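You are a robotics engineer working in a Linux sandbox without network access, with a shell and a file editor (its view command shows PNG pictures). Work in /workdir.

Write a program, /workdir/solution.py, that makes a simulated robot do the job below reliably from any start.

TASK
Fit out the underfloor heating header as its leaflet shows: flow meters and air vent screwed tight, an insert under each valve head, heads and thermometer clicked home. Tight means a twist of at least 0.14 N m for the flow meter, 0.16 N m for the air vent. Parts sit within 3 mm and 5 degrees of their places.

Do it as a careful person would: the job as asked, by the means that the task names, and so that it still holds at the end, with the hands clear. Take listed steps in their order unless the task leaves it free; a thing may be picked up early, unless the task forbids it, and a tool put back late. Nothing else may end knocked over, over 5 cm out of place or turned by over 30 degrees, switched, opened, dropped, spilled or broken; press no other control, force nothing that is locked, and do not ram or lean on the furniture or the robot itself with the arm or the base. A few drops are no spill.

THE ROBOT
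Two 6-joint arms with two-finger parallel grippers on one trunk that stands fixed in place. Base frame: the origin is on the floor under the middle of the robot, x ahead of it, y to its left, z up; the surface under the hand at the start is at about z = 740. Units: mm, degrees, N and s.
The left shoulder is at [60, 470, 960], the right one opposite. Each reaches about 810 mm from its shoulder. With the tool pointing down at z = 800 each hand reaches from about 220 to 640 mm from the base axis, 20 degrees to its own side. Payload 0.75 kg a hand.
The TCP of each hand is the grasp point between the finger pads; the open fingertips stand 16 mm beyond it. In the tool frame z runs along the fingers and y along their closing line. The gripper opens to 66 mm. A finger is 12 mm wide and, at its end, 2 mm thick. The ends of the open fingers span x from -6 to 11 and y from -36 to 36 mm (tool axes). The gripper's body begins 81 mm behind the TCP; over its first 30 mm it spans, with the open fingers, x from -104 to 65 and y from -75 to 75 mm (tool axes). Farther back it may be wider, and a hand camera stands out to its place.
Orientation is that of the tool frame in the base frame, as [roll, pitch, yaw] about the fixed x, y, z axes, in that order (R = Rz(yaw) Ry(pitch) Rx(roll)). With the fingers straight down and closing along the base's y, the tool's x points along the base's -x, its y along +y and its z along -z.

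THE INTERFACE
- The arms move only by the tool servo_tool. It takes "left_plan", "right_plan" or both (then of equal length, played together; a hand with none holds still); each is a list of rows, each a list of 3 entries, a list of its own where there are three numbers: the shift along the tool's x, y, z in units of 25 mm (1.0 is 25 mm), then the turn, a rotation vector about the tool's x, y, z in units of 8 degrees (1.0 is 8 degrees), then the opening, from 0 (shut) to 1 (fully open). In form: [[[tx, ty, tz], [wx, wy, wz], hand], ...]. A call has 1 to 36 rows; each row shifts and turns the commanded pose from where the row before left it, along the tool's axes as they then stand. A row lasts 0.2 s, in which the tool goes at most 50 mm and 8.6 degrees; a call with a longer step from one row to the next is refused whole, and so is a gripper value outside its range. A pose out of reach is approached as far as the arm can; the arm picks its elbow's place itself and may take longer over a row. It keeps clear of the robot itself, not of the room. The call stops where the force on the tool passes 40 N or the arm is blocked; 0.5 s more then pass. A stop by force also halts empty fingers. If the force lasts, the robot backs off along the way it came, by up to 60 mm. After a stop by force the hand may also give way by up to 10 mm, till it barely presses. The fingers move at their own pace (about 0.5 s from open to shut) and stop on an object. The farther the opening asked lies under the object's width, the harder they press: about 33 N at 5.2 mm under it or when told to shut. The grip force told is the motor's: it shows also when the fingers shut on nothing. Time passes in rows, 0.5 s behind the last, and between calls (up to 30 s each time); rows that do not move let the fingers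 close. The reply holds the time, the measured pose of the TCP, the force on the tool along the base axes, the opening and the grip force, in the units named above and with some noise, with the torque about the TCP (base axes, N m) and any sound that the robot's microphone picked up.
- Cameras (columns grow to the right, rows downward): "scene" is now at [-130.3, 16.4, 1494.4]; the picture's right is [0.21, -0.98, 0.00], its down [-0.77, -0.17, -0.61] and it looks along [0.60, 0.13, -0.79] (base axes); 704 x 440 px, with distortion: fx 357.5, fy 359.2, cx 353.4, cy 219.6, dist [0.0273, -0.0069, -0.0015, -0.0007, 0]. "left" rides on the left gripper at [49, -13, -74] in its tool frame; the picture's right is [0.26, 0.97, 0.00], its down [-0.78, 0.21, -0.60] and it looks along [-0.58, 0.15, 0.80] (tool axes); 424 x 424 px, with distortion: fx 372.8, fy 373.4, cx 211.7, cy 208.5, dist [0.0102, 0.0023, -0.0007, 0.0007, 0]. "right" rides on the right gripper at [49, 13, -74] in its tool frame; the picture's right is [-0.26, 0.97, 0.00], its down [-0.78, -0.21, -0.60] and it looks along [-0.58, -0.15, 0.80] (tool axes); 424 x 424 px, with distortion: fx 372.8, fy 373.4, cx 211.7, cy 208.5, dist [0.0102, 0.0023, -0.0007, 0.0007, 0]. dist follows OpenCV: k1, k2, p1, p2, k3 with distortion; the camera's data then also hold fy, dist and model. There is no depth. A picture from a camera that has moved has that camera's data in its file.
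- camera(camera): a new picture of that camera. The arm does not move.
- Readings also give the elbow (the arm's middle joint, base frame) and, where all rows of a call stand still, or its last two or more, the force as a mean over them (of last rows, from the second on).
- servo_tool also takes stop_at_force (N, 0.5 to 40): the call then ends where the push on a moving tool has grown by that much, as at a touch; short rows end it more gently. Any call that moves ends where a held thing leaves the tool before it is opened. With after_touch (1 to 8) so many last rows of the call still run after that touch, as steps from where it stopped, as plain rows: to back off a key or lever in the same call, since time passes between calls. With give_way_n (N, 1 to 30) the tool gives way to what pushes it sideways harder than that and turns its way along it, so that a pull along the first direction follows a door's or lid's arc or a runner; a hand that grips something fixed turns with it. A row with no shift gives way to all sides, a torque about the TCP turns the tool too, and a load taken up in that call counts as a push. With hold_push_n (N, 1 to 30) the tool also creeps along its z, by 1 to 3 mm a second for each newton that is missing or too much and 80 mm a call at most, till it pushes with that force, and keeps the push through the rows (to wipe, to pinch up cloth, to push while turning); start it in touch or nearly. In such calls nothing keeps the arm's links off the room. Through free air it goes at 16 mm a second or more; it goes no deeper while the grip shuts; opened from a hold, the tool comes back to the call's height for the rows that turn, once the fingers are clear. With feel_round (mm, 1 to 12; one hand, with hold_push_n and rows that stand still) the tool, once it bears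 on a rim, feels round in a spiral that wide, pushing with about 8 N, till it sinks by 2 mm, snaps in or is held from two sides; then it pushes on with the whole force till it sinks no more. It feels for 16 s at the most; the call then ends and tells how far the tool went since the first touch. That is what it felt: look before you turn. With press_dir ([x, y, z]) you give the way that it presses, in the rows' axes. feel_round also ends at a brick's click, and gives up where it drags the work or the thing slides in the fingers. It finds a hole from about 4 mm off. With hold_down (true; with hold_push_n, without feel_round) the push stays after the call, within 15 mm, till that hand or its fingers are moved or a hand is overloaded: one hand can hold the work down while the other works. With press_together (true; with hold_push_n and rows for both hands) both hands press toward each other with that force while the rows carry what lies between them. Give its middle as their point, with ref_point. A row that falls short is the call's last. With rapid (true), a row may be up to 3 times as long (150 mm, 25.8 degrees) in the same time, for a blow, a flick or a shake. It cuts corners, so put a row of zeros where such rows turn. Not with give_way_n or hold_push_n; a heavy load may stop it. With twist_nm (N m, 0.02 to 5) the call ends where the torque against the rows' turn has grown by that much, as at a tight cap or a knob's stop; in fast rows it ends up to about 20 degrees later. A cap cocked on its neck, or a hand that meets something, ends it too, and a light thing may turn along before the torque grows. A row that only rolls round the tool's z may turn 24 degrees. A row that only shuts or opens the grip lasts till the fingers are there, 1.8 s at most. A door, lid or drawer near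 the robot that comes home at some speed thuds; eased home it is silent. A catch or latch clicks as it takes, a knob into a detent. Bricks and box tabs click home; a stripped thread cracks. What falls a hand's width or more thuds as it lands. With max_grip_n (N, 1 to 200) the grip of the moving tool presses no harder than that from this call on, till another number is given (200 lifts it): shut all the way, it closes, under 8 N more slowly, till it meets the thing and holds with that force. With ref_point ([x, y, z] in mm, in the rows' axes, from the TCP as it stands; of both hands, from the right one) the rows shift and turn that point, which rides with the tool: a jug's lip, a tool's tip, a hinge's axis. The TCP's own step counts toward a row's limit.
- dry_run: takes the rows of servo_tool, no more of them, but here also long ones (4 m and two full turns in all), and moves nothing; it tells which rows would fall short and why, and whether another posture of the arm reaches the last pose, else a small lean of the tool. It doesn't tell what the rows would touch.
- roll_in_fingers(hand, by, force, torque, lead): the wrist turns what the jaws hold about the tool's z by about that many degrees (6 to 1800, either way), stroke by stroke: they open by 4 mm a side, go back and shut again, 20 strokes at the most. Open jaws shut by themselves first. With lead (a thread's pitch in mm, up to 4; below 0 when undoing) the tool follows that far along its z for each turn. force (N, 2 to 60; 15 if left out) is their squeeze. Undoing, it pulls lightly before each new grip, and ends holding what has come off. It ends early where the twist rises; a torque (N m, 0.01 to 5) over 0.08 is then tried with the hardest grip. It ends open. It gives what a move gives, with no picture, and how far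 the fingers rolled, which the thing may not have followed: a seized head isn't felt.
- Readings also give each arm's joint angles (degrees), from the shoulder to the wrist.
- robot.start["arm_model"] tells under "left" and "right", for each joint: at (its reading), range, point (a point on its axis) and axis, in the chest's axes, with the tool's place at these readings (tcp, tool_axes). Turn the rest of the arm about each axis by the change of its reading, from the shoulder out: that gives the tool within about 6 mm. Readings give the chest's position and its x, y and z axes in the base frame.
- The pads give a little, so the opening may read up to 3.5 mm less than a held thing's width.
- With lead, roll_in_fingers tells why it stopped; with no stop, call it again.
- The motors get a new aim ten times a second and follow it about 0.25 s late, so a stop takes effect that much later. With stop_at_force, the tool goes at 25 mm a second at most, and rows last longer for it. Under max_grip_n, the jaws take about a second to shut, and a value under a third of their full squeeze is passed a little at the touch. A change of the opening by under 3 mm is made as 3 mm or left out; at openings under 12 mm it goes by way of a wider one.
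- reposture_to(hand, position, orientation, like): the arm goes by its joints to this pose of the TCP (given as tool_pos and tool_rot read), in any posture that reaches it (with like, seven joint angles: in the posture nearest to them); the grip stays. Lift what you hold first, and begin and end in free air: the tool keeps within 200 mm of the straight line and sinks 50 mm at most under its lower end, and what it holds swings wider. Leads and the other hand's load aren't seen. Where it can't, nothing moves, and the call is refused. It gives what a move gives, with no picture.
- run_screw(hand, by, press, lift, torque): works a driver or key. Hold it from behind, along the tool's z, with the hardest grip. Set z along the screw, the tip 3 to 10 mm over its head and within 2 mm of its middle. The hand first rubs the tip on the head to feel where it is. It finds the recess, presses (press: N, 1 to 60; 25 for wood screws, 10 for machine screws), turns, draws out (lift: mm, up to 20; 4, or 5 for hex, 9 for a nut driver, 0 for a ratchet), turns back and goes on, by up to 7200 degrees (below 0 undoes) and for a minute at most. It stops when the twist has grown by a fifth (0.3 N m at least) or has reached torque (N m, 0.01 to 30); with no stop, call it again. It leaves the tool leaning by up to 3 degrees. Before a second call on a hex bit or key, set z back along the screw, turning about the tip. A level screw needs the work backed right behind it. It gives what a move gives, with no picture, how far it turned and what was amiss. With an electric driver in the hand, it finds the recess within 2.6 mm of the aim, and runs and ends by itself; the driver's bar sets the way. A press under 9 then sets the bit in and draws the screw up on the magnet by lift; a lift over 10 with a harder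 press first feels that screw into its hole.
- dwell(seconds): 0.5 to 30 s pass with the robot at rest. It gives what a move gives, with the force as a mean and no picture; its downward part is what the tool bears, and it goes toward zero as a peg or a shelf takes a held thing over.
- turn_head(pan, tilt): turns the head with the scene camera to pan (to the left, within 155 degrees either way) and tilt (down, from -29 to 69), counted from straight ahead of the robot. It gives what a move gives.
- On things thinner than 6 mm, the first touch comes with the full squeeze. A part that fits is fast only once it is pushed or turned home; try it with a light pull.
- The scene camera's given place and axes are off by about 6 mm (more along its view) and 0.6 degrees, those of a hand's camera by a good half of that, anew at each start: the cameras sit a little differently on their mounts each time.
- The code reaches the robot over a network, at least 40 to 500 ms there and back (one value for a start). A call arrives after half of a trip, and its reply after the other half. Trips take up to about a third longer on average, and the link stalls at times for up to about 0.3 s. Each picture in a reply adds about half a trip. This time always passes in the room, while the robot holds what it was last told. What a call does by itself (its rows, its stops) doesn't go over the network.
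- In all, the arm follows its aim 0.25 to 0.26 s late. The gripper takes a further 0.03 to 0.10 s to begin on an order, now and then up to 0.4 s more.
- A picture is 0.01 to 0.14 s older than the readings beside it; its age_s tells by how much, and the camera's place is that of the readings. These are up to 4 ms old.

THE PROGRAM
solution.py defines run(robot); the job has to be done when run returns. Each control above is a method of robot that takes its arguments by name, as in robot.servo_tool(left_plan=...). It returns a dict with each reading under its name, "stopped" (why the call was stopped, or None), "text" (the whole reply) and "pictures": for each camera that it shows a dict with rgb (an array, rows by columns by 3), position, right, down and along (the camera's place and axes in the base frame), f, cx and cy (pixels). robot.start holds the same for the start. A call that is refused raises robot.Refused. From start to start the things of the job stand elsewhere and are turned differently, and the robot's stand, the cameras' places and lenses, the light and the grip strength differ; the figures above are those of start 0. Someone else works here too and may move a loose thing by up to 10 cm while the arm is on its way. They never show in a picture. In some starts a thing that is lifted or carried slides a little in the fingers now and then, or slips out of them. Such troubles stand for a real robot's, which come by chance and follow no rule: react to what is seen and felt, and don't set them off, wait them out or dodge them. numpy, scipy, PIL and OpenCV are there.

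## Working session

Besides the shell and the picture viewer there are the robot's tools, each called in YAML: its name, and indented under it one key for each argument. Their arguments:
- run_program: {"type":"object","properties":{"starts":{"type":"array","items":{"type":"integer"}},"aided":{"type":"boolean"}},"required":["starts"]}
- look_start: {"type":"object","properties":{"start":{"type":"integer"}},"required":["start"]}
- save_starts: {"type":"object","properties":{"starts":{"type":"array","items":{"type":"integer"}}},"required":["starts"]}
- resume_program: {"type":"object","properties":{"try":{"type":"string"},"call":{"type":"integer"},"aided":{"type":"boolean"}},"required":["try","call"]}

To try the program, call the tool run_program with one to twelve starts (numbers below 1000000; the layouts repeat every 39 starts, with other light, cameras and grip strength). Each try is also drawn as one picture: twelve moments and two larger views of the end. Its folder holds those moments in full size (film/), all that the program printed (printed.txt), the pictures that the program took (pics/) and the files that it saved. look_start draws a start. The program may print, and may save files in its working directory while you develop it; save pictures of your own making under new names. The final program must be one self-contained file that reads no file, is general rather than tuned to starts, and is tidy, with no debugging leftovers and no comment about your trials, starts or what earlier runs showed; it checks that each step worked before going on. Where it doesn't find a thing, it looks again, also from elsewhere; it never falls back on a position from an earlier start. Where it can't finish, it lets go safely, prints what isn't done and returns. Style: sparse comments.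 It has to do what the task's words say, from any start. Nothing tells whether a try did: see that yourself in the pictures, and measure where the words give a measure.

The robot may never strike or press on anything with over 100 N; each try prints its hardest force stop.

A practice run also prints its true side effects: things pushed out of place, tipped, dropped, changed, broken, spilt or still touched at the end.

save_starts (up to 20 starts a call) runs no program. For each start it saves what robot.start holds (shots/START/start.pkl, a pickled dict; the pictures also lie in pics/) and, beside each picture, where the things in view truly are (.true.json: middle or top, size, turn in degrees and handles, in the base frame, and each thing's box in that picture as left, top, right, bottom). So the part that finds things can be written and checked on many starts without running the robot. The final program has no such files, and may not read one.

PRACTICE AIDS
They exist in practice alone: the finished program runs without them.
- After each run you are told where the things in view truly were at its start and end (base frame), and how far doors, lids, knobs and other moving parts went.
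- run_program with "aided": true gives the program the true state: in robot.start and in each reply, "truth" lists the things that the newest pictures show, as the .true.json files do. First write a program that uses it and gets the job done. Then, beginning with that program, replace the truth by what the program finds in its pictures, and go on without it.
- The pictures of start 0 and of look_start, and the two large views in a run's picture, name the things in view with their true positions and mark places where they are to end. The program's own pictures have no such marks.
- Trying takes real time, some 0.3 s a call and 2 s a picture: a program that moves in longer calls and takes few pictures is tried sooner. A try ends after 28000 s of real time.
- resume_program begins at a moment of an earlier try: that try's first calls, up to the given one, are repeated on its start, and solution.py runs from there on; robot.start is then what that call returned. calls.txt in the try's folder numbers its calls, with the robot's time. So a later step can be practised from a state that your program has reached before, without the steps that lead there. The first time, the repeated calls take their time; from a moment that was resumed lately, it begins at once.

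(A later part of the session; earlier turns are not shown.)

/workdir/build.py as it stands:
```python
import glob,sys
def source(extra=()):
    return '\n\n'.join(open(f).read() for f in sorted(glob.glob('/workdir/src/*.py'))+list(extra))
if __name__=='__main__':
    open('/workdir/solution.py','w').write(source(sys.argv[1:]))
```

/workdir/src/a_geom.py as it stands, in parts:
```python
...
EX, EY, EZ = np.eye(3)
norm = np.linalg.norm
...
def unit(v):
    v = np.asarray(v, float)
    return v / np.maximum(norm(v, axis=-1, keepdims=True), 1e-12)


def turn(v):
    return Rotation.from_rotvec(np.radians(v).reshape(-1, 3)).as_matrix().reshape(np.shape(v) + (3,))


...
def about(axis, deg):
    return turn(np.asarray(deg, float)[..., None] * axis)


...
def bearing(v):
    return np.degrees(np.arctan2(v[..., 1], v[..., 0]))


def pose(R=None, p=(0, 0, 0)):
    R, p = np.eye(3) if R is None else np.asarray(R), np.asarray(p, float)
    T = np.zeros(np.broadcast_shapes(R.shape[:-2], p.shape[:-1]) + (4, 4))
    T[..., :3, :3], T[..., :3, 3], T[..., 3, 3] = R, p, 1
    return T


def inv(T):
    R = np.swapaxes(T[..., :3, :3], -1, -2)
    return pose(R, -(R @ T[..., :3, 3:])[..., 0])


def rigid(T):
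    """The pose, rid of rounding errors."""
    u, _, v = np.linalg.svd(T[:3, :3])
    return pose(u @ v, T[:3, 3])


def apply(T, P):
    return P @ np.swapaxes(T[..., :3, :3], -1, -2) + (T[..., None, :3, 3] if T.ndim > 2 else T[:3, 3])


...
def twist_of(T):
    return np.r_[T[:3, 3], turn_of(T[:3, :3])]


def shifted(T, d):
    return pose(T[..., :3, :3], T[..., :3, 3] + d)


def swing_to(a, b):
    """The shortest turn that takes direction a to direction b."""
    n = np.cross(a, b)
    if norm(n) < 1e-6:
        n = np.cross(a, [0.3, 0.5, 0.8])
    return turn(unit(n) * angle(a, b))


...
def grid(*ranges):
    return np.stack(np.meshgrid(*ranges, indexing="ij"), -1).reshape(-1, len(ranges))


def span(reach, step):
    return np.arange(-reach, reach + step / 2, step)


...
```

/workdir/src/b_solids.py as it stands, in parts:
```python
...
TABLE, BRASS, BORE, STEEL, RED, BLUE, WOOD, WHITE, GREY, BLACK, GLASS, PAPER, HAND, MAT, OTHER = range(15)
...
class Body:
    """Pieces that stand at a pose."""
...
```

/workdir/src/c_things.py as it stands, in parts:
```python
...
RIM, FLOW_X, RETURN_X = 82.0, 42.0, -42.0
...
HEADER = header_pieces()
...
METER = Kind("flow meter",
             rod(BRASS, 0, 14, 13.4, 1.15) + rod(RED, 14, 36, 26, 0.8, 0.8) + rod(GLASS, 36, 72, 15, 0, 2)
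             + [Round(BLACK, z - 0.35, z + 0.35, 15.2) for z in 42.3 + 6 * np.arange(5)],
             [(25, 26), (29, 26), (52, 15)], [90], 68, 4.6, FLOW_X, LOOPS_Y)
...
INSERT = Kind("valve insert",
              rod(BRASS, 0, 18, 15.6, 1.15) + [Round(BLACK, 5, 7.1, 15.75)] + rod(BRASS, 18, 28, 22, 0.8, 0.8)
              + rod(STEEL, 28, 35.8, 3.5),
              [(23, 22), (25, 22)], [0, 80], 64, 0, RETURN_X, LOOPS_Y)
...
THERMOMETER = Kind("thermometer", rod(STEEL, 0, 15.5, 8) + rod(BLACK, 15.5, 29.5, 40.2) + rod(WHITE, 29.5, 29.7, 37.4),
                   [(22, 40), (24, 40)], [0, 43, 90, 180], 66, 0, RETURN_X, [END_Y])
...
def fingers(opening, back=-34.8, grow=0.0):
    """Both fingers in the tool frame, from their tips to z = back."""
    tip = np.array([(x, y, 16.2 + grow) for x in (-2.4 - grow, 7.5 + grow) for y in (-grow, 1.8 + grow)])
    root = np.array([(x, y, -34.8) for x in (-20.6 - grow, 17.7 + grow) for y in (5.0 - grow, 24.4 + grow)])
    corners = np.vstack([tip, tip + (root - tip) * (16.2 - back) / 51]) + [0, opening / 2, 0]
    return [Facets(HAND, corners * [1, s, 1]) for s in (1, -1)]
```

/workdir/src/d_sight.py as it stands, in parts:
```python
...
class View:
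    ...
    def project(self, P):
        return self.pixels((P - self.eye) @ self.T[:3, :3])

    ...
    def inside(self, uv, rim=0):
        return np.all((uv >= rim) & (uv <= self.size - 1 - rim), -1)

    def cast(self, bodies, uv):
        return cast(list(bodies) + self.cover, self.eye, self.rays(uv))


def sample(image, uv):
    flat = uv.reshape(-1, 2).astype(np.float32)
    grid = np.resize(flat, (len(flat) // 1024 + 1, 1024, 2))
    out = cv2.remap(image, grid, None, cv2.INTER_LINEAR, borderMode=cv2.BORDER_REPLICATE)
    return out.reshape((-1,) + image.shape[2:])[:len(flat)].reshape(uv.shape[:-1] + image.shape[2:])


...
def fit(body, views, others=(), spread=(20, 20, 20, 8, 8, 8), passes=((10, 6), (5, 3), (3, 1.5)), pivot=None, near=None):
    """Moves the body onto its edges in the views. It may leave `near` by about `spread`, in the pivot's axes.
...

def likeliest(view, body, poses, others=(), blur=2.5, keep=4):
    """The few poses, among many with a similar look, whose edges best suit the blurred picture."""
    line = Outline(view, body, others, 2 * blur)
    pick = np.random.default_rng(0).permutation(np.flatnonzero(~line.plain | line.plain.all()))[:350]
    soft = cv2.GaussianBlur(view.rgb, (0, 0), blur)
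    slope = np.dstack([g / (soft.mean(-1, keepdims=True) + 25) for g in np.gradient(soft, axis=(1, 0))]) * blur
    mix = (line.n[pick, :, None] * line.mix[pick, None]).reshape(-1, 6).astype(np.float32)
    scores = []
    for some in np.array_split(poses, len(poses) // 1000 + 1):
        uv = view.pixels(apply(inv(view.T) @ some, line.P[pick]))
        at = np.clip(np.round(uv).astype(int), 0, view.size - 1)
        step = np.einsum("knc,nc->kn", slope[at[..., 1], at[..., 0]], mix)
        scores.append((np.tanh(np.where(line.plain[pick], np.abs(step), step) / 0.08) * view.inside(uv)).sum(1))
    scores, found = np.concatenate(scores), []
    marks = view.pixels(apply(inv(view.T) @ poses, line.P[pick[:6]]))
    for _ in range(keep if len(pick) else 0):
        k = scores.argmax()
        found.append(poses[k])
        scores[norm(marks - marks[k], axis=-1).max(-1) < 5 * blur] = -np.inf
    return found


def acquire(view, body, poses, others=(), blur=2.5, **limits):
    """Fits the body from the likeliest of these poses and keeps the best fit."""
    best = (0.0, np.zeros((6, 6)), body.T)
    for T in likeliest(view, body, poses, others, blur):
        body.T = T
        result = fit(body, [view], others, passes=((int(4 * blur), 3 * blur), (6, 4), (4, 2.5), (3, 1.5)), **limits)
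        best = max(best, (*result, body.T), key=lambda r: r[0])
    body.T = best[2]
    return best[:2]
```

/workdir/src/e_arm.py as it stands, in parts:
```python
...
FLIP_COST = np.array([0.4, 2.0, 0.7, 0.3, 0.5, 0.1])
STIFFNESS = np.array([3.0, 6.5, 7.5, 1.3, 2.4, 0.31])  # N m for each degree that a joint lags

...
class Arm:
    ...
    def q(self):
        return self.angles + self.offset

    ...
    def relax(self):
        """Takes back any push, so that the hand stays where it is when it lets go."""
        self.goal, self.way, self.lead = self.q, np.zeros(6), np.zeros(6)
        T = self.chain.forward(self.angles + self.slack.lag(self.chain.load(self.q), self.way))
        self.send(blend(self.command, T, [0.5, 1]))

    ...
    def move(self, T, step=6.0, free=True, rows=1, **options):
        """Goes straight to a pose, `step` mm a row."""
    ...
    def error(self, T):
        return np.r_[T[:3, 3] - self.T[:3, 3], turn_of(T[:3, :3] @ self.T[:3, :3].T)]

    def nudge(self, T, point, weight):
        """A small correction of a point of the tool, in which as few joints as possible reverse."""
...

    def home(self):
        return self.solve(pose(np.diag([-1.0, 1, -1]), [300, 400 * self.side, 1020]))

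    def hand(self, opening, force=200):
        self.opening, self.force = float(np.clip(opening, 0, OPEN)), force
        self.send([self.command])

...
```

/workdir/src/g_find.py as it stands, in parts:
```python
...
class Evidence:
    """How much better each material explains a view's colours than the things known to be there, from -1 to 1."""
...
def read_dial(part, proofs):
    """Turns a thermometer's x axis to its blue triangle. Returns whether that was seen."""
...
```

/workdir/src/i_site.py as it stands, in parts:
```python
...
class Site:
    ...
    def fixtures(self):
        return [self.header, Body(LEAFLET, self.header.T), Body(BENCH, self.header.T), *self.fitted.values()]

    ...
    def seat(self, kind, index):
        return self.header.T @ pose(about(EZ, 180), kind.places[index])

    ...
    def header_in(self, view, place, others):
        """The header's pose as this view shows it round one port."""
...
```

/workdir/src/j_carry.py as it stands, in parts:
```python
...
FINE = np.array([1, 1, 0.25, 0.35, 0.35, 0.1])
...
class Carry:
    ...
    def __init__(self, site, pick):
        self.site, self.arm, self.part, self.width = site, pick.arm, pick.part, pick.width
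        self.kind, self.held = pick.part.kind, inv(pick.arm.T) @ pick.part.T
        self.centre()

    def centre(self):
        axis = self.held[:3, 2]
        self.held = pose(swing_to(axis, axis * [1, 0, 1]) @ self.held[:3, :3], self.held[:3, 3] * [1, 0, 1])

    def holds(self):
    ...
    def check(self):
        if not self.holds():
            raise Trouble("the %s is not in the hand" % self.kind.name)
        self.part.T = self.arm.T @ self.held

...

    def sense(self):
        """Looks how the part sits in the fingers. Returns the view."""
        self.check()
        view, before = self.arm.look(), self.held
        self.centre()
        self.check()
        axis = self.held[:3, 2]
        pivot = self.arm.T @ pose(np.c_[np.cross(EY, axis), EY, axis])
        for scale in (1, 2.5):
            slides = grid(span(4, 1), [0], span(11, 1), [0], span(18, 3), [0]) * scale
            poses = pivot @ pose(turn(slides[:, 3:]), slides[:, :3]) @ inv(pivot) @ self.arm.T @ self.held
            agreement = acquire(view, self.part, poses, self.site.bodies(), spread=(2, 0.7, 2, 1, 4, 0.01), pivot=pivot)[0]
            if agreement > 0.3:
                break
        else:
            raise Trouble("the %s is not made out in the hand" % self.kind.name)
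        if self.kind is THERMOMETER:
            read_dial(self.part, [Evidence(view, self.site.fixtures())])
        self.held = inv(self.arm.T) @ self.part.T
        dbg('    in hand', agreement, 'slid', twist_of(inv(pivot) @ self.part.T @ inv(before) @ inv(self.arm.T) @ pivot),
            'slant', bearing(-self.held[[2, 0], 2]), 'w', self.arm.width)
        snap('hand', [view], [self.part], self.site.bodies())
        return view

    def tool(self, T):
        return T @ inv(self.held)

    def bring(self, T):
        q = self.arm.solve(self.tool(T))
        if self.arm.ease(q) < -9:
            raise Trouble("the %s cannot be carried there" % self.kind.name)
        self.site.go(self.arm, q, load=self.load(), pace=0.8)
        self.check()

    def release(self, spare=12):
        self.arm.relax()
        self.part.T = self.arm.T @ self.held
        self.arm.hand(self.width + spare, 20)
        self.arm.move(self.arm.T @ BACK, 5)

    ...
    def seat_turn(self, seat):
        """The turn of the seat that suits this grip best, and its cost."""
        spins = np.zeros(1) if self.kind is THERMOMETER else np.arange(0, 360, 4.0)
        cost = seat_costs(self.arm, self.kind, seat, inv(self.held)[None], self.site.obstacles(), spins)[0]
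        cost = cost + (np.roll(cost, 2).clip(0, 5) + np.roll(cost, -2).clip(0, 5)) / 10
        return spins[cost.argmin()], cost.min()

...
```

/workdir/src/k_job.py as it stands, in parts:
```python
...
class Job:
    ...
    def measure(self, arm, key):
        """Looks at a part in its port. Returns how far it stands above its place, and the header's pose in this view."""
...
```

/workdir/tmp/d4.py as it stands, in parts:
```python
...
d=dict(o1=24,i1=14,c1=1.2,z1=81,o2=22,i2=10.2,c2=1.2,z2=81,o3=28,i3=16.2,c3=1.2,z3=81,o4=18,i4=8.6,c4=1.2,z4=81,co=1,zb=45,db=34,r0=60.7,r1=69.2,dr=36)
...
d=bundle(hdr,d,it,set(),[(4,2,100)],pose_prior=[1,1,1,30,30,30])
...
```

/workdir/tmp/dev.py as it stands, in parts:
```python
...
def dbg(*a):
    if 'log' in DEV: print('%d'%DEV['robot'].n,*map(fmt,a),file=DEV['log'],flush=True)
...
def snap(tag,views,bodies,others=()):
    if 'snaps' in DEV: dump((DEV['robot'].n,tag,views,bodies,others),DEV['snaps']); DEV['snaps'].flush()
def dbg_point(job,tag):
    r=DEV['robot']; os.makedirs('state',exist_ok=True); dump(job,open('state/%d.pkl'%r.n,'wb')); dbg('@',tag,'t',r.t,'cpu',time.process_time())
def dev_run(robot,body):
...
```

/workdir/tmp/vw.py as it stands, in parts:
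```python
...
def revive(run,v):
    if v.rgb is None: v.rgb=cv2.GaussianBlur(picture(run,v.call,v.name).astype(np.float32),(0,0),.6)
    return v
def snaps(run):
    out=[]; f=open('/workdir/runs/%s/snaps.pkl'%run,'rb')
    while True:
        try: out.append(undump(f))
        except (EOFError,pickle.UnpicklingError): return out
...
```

```bash
cd /workdir && export OMP_NUM_THREADS=1 OPENBLAS_NUM_THREADS=1 && python3 - <<'E'
s=open('src/j_carry.py').read()
a=s.index('    def sense(self):'); b=s.index('    def tool(self, T):')
s=s[:a]+'''    def sense(self):
        """Looks how the part sits in the fingers. Returns the view."""
        self.check()
        view, bodies, axis = self.arm.look(), self.site.bodies(), self.held[:3, 2]
        pivot = self.arm.T @ pose(np.c_[unit(np.cross(EY, axis)), EY, unit(axis * [1, 0, 1])])
        before, limits = self.arm.T @ self.held, dict(spread=(2, 0.7, 2, 1, 4, 0.01), pivot=pivot)
        self.part.T = before
        best = 1.1 * fit(self.part, [view], bodies, passes=((4, 2.5), (3, 1.5), (3, 1.5)), **limits)[0], self.part.T
        for scale in (1, 2.5):
            if best[0] > 0.5 + 0.1 * (self.kind is METER):
                break
            slides = grid(span(5, 1), [0], span(11, 1), [0], span(18, 3), [0]) * scale
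            self.part.T = centred = self.arm.T @ self.centred()
            poses = pivot @ pose(turn(slides[:, 3:]), slides[:, :3]) @ inv(pivot) @ centred
            agreement = acquire(view, self.part, poses, bodies, 2.0, 6, **limits)[0]
            best = max(best, (agreement / scale ** 0.2, self.part.T), key=lambda b: b[0])
        self.part.T = best[1] if best[0] > 0.25 else before
        if self.kind is THERMOMETER:
            read_dial(self.part, [Evidence(view, self.site.fixtures())])
        self.held = rigid(inv(self.arm.T) @ self.part.T)
        dbg('    in hand', best[0], 'slid', twist_of(inv(pivot) @ self.part.T @ inv(before) @ pivot), 'slant', bearing(-self.held[[2, 0], 2]), 'w', self.arm.width)
        snap('hand', [view], [self.part], self.site.bodies())
        return view

'''+s[b:]
s=s.replace('''        self.centre()

    def centre(self):
        axis = self.held[:3, 2]
        self.held = pose(swing_to(axis, axis * [1, 0, 1]) @ self.held[:3, :3], self.held[:3, 3] * [1, 0, 1])
''','''        self.held = self.centred()

    def centred(self):
        axis = self.held[:3, 2]
        return pose(swing_to(axis, axis * [1, 0, 1]) @ self.held[:3, :3], self.held[:3, 3] * [1, 0, 1])
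''')
open('src/j_carry.py','w').write(s)
s=open('src/d_sight.py').read()
s=s.replace("def acquire(view, body, poses, others=(), blur=2.5, **limits):","def acquire(view, body, poses, others=(), blur=2.5, keep=4, **limits):")
s=s.replace('''    for T in likeliest(view, body, poses, others, blur):
        body.T = T
        result = fit(body, [view], others, passes=((int(4 * blur), 3 * blur), (6, 4), (4, 2.5), (3, 1.5)), **limits)
        best = max(best, (*result, body.T), key=lambda r: r[0])
''','''    passes = ((int(4 * blur), 3 * blur), (6, 4), (4, 2.5), (3, 1.5))
    for k, T in enumerate(likeliest(view, body, poses, others, blur, keep)):
        for skip in (0, 2)[:1 + (k < 2)]:
            body.T = T
            best = max(best, (*fit(body, [view], others, passes=passes[skip:], **limits), body.T), key=lambda r: r[0])
''').replace("def likeliest(view, body, poses, others=(), blur=2.5, keep=4):","def likeliest(view, body, poses, others, blur, keep):")
open('src/d_sight.py','w').write(s)
E
cat > tmp/exp9.py <<'E'
def run(robot):
    def body(job,resumed):
        site=job.site; c=job.carry; arm=c.arm; kind=c.kind; index=1; place=kind.places[index]
        c.held=rigid(c.held); seat=site.seat(kind,index); c.sense()
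        spin,header=c.seat_turn(seat)[0],site.header.T
        over=lambda h: header@pose(None,[*place[:2],RIM+h])@pose(about(EZ,180+spin))
        def standing():
            c.check(); return twist_of(inv(over(0))@c.part.T)
        def look(tag):
            nonlocal header
            view=c.sense(); header=site.header_in(view,place,[c.part]); dbg(tag,standing()); snap('over',[view],[c.part,Body(HEADER,header)],site.bodies(site.header))
        c.bring(over(42)); c.sense()
        arm.move(c.tool(over(20)),4); look('20')
        arm.move(c.tool(over(9)),2); look('9')
        for z in (5,3,1.5):
            if standing()[2]>z: arm.nudge(c.tool(over(z)),c.held[:3,3],FINE); dbg(z,standing())
        dbg('tool z in seat axes',(inv(over(0))@arm.T)[:3,2],'radial',over(0)[:3,:3].T@unit((arm.T[:3,3]-arm.chain.shoulder)*[1,1,0]))
        dbg_point(job,'rim')
        held=c.held; g=held[:3,3]+held[:3,2]*(held[:3,2]@([2,0,8]-held[:3,3])); bias=np.zeros(6); low=99; F=0; T0=over(0)@inv(held); G0=apply(T0,g)
        for it in range(22):
            z=apply(arm.T,g)[2]-G0[2]; e=np.r_[(G0-apply(arm.T,g))*[1,1,0],arm.error(T0)[3:]]
            bias=np.clip(bias+.6*np.sign(e)*np.maximum(np.abs(e)-.4,0),-5,5)
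            low=min(low,z-2.5); R=turn(bias[3:])@T0[:3,:3]
            arm.move(pose(R,G0+bias[:3]+low*EZ-R@g),1.5,False,2,push=F,rest=1)
            z1=apply(arm.T,g)[2]-G0[2]
            dbg('F',F,'z',z1,'err',over(0)[:3,:3].T@(apply(arm.T,g)-G0),arm.error(T0)[3:],'bias',bias,arm.reply[arm.name+'_ft_force'],arm.width)
            if z-z1<.6:
                F+=3
                if F%9==0: look('   look')
            if z1<-17.3 or F>27: break
        look('end'); c.release(); site.fitted[kind,index]=c.part; job.carry=None; job.measure(arm,(kind,index)); dbg_point(job,'placed')
    dev_run(robot,body)
E
python3 build.py tmp/dev.py tmp/exp9.py; echo '{"try":"016_start0","call":738}' > tmp/resume.json
```

```text
(no output)
```

resume_program:
  try: "016_start0"
  call: 738

```text
start 0: the program ran to its end; ended at 1879 s after 32 calls; force stops 0; side effects: none; picture: runs/019_start0/film.png
truly, at the start (base frame, mm): valve insert middle [618.0, 460.0, 758.0], turned -131.0 degrees; valve insert middle [414.0, 86.0, 758.0], turned 119.0 degrees; valve insert middle [377.0, 31.0, 758.0], turned -17.0 degrees; flow meter middle [363.0, 222.0, 753.0], turned -13.0 degrees; valve head middle [462.0, -134.0, 760.0], turned 82.0 degrees; flow meter middle [368.0, 329.0, 753.0], turned -38.0 degrees; valve head middle [329.0, 136.0, 760.0], turned -174.0 degrees; flow meter middle [364.0, 422.0, 753.0], turned -91.0 degrees; valve head middle [338.0, -113.0, 760.0], turned 18.0 degrees; air vent middle [583.0, -107.0, 756.0], turned -100.0 degrees; thermometer middle [373.0, -292.0, 755.0], turned 123.0 degrees; drilled block middle [477.0, 338.0, 750.0], turned -90.0 degrees; drilled block middle [557.0, -186.0, 751.0], turned -90.0 degrees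; leaflet middle [721.0, 70.0, 873.0], turned -90.0 degrees
truly, at the end (base frame, mm): valve insert middle [464.0, 101.0, 832.0], turned -171.0 degrees; valve insert middle [414.0, 86.0, 758.0], turned 119.0 degrees; valve insert middle [471.0, 44.0, 833.0], turned -3.0 degrees; flow meter middle [549.0, 155.0, 844.0], turned 120.0 degrees; valve head middle [462.0, -134.0, 760.0], turned 82.0 degrees; flow meter middle [549.0, 100.0, 844.0], turned 103.0 degrees; valve head middle [329.0, 136.0, 760.0], turned -174.0 degrees; flow meter middle [549.0, 45.0, 844.0], turned 112.0 degrees; valve head middle [338.0, -113.0, 760.0], turned 18.0 degrees; air vent middle [549.0, -25.0, 844.0], turned -112.0 degrees; thermometer middle [373.0, -292.0, 755.0], turned 123.0 degrees; drilled block middle [477.0, 338.0, 750.0], turned -90.0 degrees; leaflet middle [721.0, 70.0, 873.0], turned -90.0 degrees; red tray middle [462.0, -480.0, 752.0], turned -90.0 degrees; drilled block middle [554.0, -187.0, 751.0], turned -90.0 degrees
truly, parts that move: bench vice screw bar turns from 0 (shut) to 200 (open) degrees: 0 at the start, 0 to 0 on the way, 0 at the end; bench vice jaw slides from 0 (shut) to 80 (open) mm: 0 at the start, 0 to 0 on the way, 0 at the end
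```

```bash
cd /workdir && grep -v "header" runs/019_start0/log.txt | cut -c1-230
```

```text
739     in hand 0.72 slid [0.6 0.2 -0.6 -0.1 2.1 0.0] slant 48.44 w 20.30
741     in hand 0.75 slid [0.2 0.0 -0.1 -0.2 0.3 0.0] slant 48.75 w 20.30
743     in hand 0.68 slid [0.1 0.0 -0.0 -0.0 0.2 0.0] slant 48.94 w 20.30
743 20 [3.4 -1.0 22.3 -0.4 -0.7 -0.1]
745     in hand 0.69 slid [-0.1 -0.0 0.0 -0.0 -0.1 -0.0] slant 48.80 w 20.30
745 9 [1.2 -0.0 9.3 0.2 -0.6 -0.3]
746 5 [-0.8 -0.3 4.6 0.2 0.0 -0.3]
747 3 [-1.5 -0.3 1.3 0.3 0.3 -0.4]
747 tool z in seat axes [0.6 0.5 -0.7] radial [1.0 -0.0 0.0]
747 @ rim t 1846.20 cpu 1.25
748 F 0 z -0.47 err [1.5 -0.2 -0.5] [0.5 0.3 -0.3] bias [0.5 -0.1 0.0 -0.0 0.0 0.0] [-7.4 9.7 3.2] 20.30
749 F 0 z -1.06 err [2.0 1.3 -1.1] [0.3 0.3 -0.1] bias [0.1 0.3 0.0 0.1 0.0 0.0] [-0.4 -1.5 5.8] 20.30
750 F 3 z -2.08 err [1.2 0.1 -2.1] [0.2 0.4 0.3] bias [-1.0 0.3 0.0 0.1 0.0 0.0] [2.3 -5.6 5.2] 20.30
751 F 3 z -2.19 err [1.2 0.1 -2.2] [0.1 0.5 0.3] bias [-1.4 0.5 0.0 0.1 0.0 0.0] [4.0 -6.6 5.9] 20.30
752 F 6 z -3.19 err [0.1 -0.1 -3.2] [0.3 0.4 0.1] bias [-1.7 0.7 0.0 0.1 0.1 0.0] [3.6 -3.6 8.2] 20.30
753 F 6 z -3.81 err [-0.4 -0.1 -3.8] [0.3 0.5 0.1] bias [-1.7 0.7 0.0 0.1 0.1 0.0] [3.7 -4.4 7.2] 20.30
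754 F 6 z -3.81 err [-0.4 -0.1 -3.8] [0.3 0.5 0.1] bias [-1.7 0.7 0.0 0.1 0.2 0.0] [-0.2 0.5 8.6] 20.30
755     in hand 0.67 slid [-0.1 -0.0 0.0 0.1 -0.3 -0.0] slant 48.49 w 20.30
755    look [-0.2 0.4 -4.1 0.3 -0.8 -0.2]
756 F 9 z -4.08 err [-0.4 -0.2 -4.1] [0.1 0.3 0.4] bias [-1.7 0.6 0.0 0.1 0.3 0.0] [2.4 -2.0 8.1] 20.30
757 F 12 z -4.58 err [-0.5 0.1 -4.6] [0.3 0.3 0.2] bias [-1.7 0.6 0.0 0.1 0.3 0.0] [3.7 -0.4 10.2] 20.30
758 F 15 z -4.67 err [-0.4 0.2 -4.7] [0.2 0.2 0.2] bias [-1.7 0.6 0.0 0.1 0.3 0.0] [-0.8 3.7 12.6] 20.30
759     in hand 0.64 slid [-0.0 0.0 -0.0 0.0 -0.4 0.0] slant 48.08 w 20.30
759    look [-0.2 0.4 -5.0 0.4 -0.8 -0.3]
760 F 18 z -6.37 err [-0.6 0.0 -6.4] [0.5 0.2 -0.1] bias [-1.7 0.6 0.0 0.1 0.3 0.0] [3.6 -3.3 13.5] 20.30
761 F 18 z -6.79 err [-0.5 -0.0 -6.8] [0.3 0.3 0.1] bias [-1.7 0.6 0.0 0.1 0.3 0.0] [5.4 -7.0 14.1] 20.30
762 F 21 z -6.87 err [-0.3 0.0 -6.9] [0.3 0.2 0.2] bias [-1.7 0.6 0.0 0.1 0.3 0.0] [3.0 1.8 15.4] 20.30
763 F 24 z -7.37 err [-0.5 0.1 -7.4] [-0.1 0.2 0.4] bias [-1.7 0.6 0.0 0.1 0.3 0.0] [2.7 0.2 16.7] 20.30
764     in hand 0.52 slid [0.2 0.1 0.1 -0.5 -1.1 0.0] slant 47.00 w 20.30
764    look [0.0 0.6 -7.6 0.8 -1.7 -0.5]
765 F 27 z -7.76 err [-1.0 -0.0 -7.8] [0.3 0.0 0.1] bias [-1.7 0.5 0.0 0.1 0.3 0.0] [0.6 4.7 20.4] 20.30
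766     in hand 0.54 slid [0.0 0.0 -0.0 -0.2 -0.4 0.0] slant 46.61 w 20.30
766 end [0.1 0.6 -7.8 0.6 -2.3 -0.2]
770    stands 0.54 [0.4 -0.3 10.0 2.6 -0.4 139.8]
770 @ placed t 1878.30 cpu 2.28
770 END t 1878.30 cpu 2.28
```

```bash
cd /workdir && export OMP_NUM_THREADS=1 OPENBLAS_NUM_THREADS=1 && cat > tmp/x.py <<'E'
exec(open('/workdir/tmp/vw.py').read())
# mosaic of the leaflet from all saved views
S=snaps('016_start0'); H=S[0][4][0].T
u,v=np.meshgrid(np.arange(210,-210,-.28),np.arange(305,0,-.28)); d=unit([152,0,265]); P=apply(H,(np.array([116,0,0])+u[...,None]*EY+v[...,None]*d).reshape(-1,3))
best=np.zeros(len(P)); out=np.zeros((len(P),3)); n=np.array([-d[2],0,d[0]]); seen=set()
for c,tag,vs,bodies,others in S:
    for w in vs:
        if w.call in seen or (tag not in('update','measure','close')): continue
        seen.add(w.call); to=w.eye-P; r=norm(to,axis=1); uv=w.project(P); q=np.where(w.inside(uv,3)&((P-w.eye)@w.T[:3,2]>20),np.sqrt(np.clip(to@n/r,0,1))/r,0); i=np.flatnonzero(q>best)
        if len(i)<5000: continue
        revive('016_start0',w); g=grid(np.arange(0,424,4.),np.arange(0,424,4.)); st=w.cast(list(bodies)+list(others),g)[1].reshape(106,106).T; m=cv2.erode((st==PAPER).astype(np.uint8),np.ones((5,5)))
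        i=i[m[(uv[i,1]/4).astype(int),(uv[i,0]/4).astype(int)]>0]
        if len(i)>500: px=sample(w.rgb,uv[i]); out[i]=px*220/np.percentile(px,85,axis=0); best[i]=q[i]
cv2.imwrite('tmp/a.png',np.clip(out,0,255).reshape(*u.shape,3)[...,::-1].astype(np.uint8))
E
python3 tmp/x.py
```

```text
(no output)
```

View /workdir/tmp/a.png

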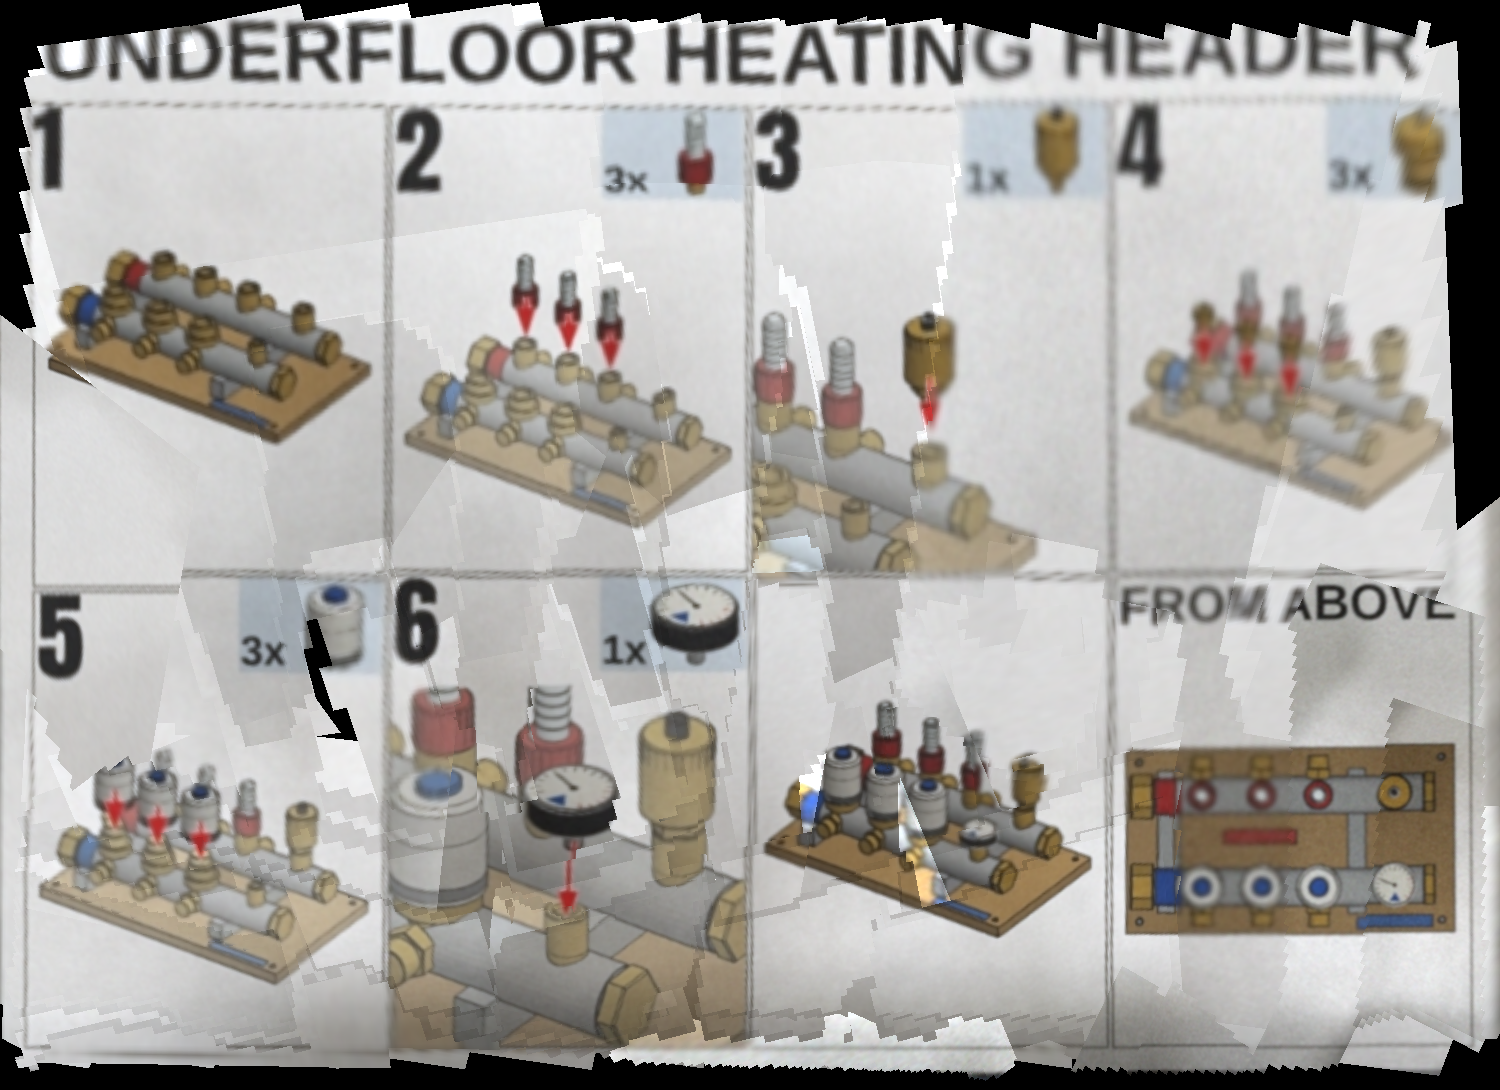

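```bash
cd /workdir && export OMP_NUM_THREADS=1 OPENBLAS_NUM_THREADS=1 && python3 - <<'E'
s=open('src/e_arm.py').read()
s=s.replace("STIFFNESS = np.array([3.0, 6.5, 7.5, 1.3, 2.4, 0.31])","STIFFNESS = np.array([2.0, 4.4, 5.1, 0.9, 1.6, 0.21])")
s=s.replace('''    def home(self):''','''    def bear_down(self, T, point, most):
        """Sinks along the upright through a point of the tool at pose T, pushing harder whenever it stalls.

        Yields the point's height above that pose and the push after each step, and takes a shift to the side."""
        bias, low, force, aside = np.zeros(6), np.inf, 0.0, np.zeros(3)
        for _ in range(45):
            off = apply(self.T, point) - apply(T, point)
            error = np.r_[(aside - off) * [1, 1, 0], self.error(T)[3:]]
            bias = np.clip(bias + 0.6 * np.sign(error) * np.maximum(np.abs(error) - 0.4, 0), -5, 5)
            low, R = min(low, off[2] - 2.5), turn(bias[3:]) @ T[:3, :3]
            goal = pose(R, apply(T, point) + aside + bias[:3] + low * EZ - R @ point)
            done = self.move(goal, 1.5, False, 2, push=force, rest=1)
            height = (apply(self.T, point) - apply(T, point))[2]
            felt = self.reply[self.name + "_ft_force"]
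            dbg('     F', force, 'z', height, 'err', (apply(self.T, point) - apply(T, point))[:2], self.error(T)[3:], 'bias', bias[:3], felt, self.width)
            asked = yield height, force
            aside = aside if asked is None else asked
            if off[2] - height < 0.6:
                force += 2.5
            if not done or force > most or (off[2] - height < 0.6 and norm(felt) > 36):
                return

    def home(self):''')
open('src/e_arm.py','w').write(s)
E
cat > tmp/exp10.py <<'E'
def run(robot):
    def body(job,resumed):
        site=job.site; arm=site.arms[0]; key=(INSERT,1); kind,index=key
        h,header=job.measure(arm,key); part=site.fitted[key]
        g=np.array([7.5,0,16.2]); R=arm.T[:3,:3]; top=apply(header,kind.places[index]+28*EZ); T=pose(R,top-R@g)
        arm.hand(10); arm.move(shifted(T,(h+25)*EZ)); arm.move(shifted(T,(h+6)*EZ),3)
        for z,F in arm.bear_down(T,g,36):
            if F in(15,30): v=arm.look(); snap('press',[v],[part],[])
        arm.relax(); arm.move(shifted(arm.T,15*EZ),3); arm.hand(40); arm.move(shifted(T,-5*EZ)@pose(None,[0,0,-35])); job.measure(arm,key); dbg_point(job,'pressed')
    dev_run(robot,body)
E
python3 build.py tmp/dev.py tmp/exp10.py; echo '{"try":"019_start0","call":770}' > tmp/resume.json
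```

```text
(no output)
```

resume_program:
  try: "019_start0"
  call: 770

```text
start 0: the program ran to its end; ended at 1934 s after 39 calls; force stops 0; side effects: none; picture: runs/020_start0/film.png
truly, at the start (base frame, mm): valve insert middle [618.0, 460.0, 758.0], turned -131.0 degrees; valve insert middle [414.0, 86.0, 758.0], turned 119.0 degrees; valve insert middle [377.0, 31.0, 758.0], turned -17.0 degrees; flow meter middle [363.0, 222.0, 753.0], turned -13.0 degrees; valve head middle [462.0, -134.0, 760.0], turned 82.0 degrees; flow meter middle [368.0, 329.0, 753.0], turned -38.0 degrees; valve head middle [329.0, 136.0, 760.0], turned -174.0 degrees; flow meter middle [364.0, 422.0, 753.0], turned -91.0 degrees; valve head middle [338.0, -113.0, 760.0], turned 18.0 degrees; air vent middle [583.0, -107.0, 756.0], turned -100.0 degrees; thermometer middle [373.0, -292.0, 755.0], turned 123.0 degrees; drilled block middle [477.0, 338.0, 750.0], turned -90.0 degrees; drilled block middle [557.0, -186.0, 751.0], turned -90.0 degrees; leaflet middle [721.0, 70.0, 873.0], turned -90.0 degrees
truly, at the end (base frame, mm): valve insert middle [465.0, 100.0, 822.0], turned -171.0 degrees; valve insert middle [414.0, 86.0, 758.0], turned 119.0 degrees; valve insert middle [471.0, 44.0, 833.0], turned -3.0 degrees; flow meter middle [549.0, 155.0, 844.0], turned 120.0 degrees; valve head middle [462.0, -134.0, 760.0], turned 82.0 degrees; flow meter middle [549.0, 100.0, 844.0], turned 103.0 degrees; valve head middle [329.0, 136.0, 760.0], turned -174.0 degrees; flow meter middle [549.0, 45.0, 844.0], turned 112.0 degrees; valve head middle [338.0, -113.0, 760.0], turned 18.0 degrees; air vent middle [549.0, -25.0, 844.0],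 turned -112.0 degrees; thermometer middle [373.0, -292.0, 755.0], turned 123.0 degrees; drilled block middle [477.0, 338.0, 750.0], turned -90.0 degrees; leaflet middle [721.0, 70.0, 873.0], turned -90.0 degrees; red tray middle [462.0, -480.0, 752.0], turned -90.0 degrees; drilled block middle [554.0, -187.0, 751.0], turned -90.0 degrees
```

```bash
cd /workdir && grep -v "header" runs/020_start0/log.txt | cut -c1-230
```

```text
771    stands 0.55 [0.5 -0.2 10.0 2.5 -0.4 139.6]
775      F 0.00 z 14.12 err [-0.5 0.8] [-0.0 -0.2 0.1] bias [-0.2 -0.0 0.0] [1.5 -2.7 5.2] 10.20
776      F 0.00 z 11.01 err [-0.7 0.7] [-0.2 -0.3 0.1] bias [-0.2 -0.3 0.0] [-1.2 0.4 6.1] 10.20
777      F 0.00 z 11.12 err [0.4 -0.1] [0.2 0.1 0.1] bias [-0.0 -0.4 0.0] [-0.5 -1.3 5.9] 10.20
778      F 2.50 z 10.92 err [0.4 -0.2] [0.0 0.1 0.4] bias [-0.0 -0.4 0.0] [-2.9 3.8 9.1] 10.20
779      F 5.00 z 10.83 err [0.2 -0.4] [0.0 0.0 0.4] bias [-0.0 -0.4 0.0] [-3.2 6.8 11.9] 10.20
780      F 7.50 z 10.92 err [0.5 -0.2] [0.2 0.2 0.2] bias [-0.0 -0.4 0.0] [1.4 -2.7 12.3] 10.20
781      F 10.00 z 10.82 err [0.3 -0.2] [0.2 0.1 0.1] bias [-0.1 -0.4 0.0] [1.9 -1.5 15.6] 10.20
782      F 12.50 z 9.92 err [-0.4 0.2] [0.1 -0.2 0.1] bias [-0.1 -0.4 0.0] [1.4 -1.9 17.1] 10.20
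783      F 12.50 z 9.92 err [-0.4 0.1] [0.2 -0.2 0.1] bias [-0.1 -0.4 0.0] [-2.1 -0.4 20.0] 10.20
784      F 15.00 z 7.61 err [-1.4 -0.1] [0.3 -0.3 -0.0] bias [-0.0 -0.4 0.0] [-3.3 4.3 18.9] 10.20
786      F 15.00 z 6.81 err [-1.6 -0.2] [0.3 -0.4 -0.1] bias [0.6 -0.4 0.0] [-1.7 -0.4 20.7] 10.20
788      F 15.00 z 4.81 err [-1.2 -0.5] [0.3 -0.4 -0.0] bias [1.2 -0.4 0.0] [-7.8 9.2 20.6] 10.20
790      F 15.00 z 3.61 err [-0.3 -0.7] [0.3 -0.3 -0.1] bias [1.7 -0.3 0.0] [-8.8 8.6 20.1] 10.20
792      F 15.00 z 3.02 err [0.3 -1.7] [0.3 -0.2 0.0] bias [1.7 -0.2 0.0] [-7.4 7.1 19.4] 10.20
794      F 17.50 z 1.42 err [-0.4 -1.2] [0.4 -0.3 0.3] bias [1.5 0.5 0.0] [4.0 -8.9 21.1] 10.20
795      F 17.50 z 1.13 err [-0.1 -1.1] [0.3 -0.2 0.6] bias [1.6 0.9 0.0] [1.2 -1.2 21.0] 10.20
796      F 20.00 z 0.32 err [0.6 -0.1] [0.1 -0.3 0.5] bias [1.6 1.4 0.0] [-0.2 0.4 24.1] 10.20
797      F 20.00 z 0.32 err [0.6 -0.1] [0.1 -0.3 0.5] bias [1.5 1.4 0.0] [-0.1 -0.2 24.0] 10.20
798      F 22.50 z 0.32 err [0.7 -0.0] [0.5 -0.2 0.1] bias [1.4 1.4 0.0] [5.5 -7.5 27.8] 10.20
799      F 25.00 z 0.31 err [0.6 1.2] [0.0 -0.1 0.4] bias [1.2 1.4 0.0] [1.1 0.1 29.3] 10.20
800      F 27.50 z 0.52 err [-0.7 -0.3] [0.4 -0.5 0.1] bias [1.1 0.9 0.0] [-6.3 8.7 29.4] 10.20
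801      F 30.00 z 0.53 err [-1.5 -1.9] [0.8 -0.5 0.0] bias [1.3 0.9 0.0] [-2.8 6.3 31.3] 10.20
803      F 32.50 z 0.69 err [-1.2 0.2] [0.2 -0.4 -0.3] bias [1.7 1.6 0.0] [-6.4 8.8 33.6] 10.20
804      F 35.00 z 0.29 err [-0.1 1.7] [0.4 -0.3 -0.5] bias [2.2 1.6 0.0] [0.6 -3.9 37.8] 10.20
809    stands 0.52 [0.0 -0.0 -0.3 0.2 0.0 139.4]
809 @ pressed t 1933.50 cpu 1.41
809 END t 1933.50 cpu 1.41
```

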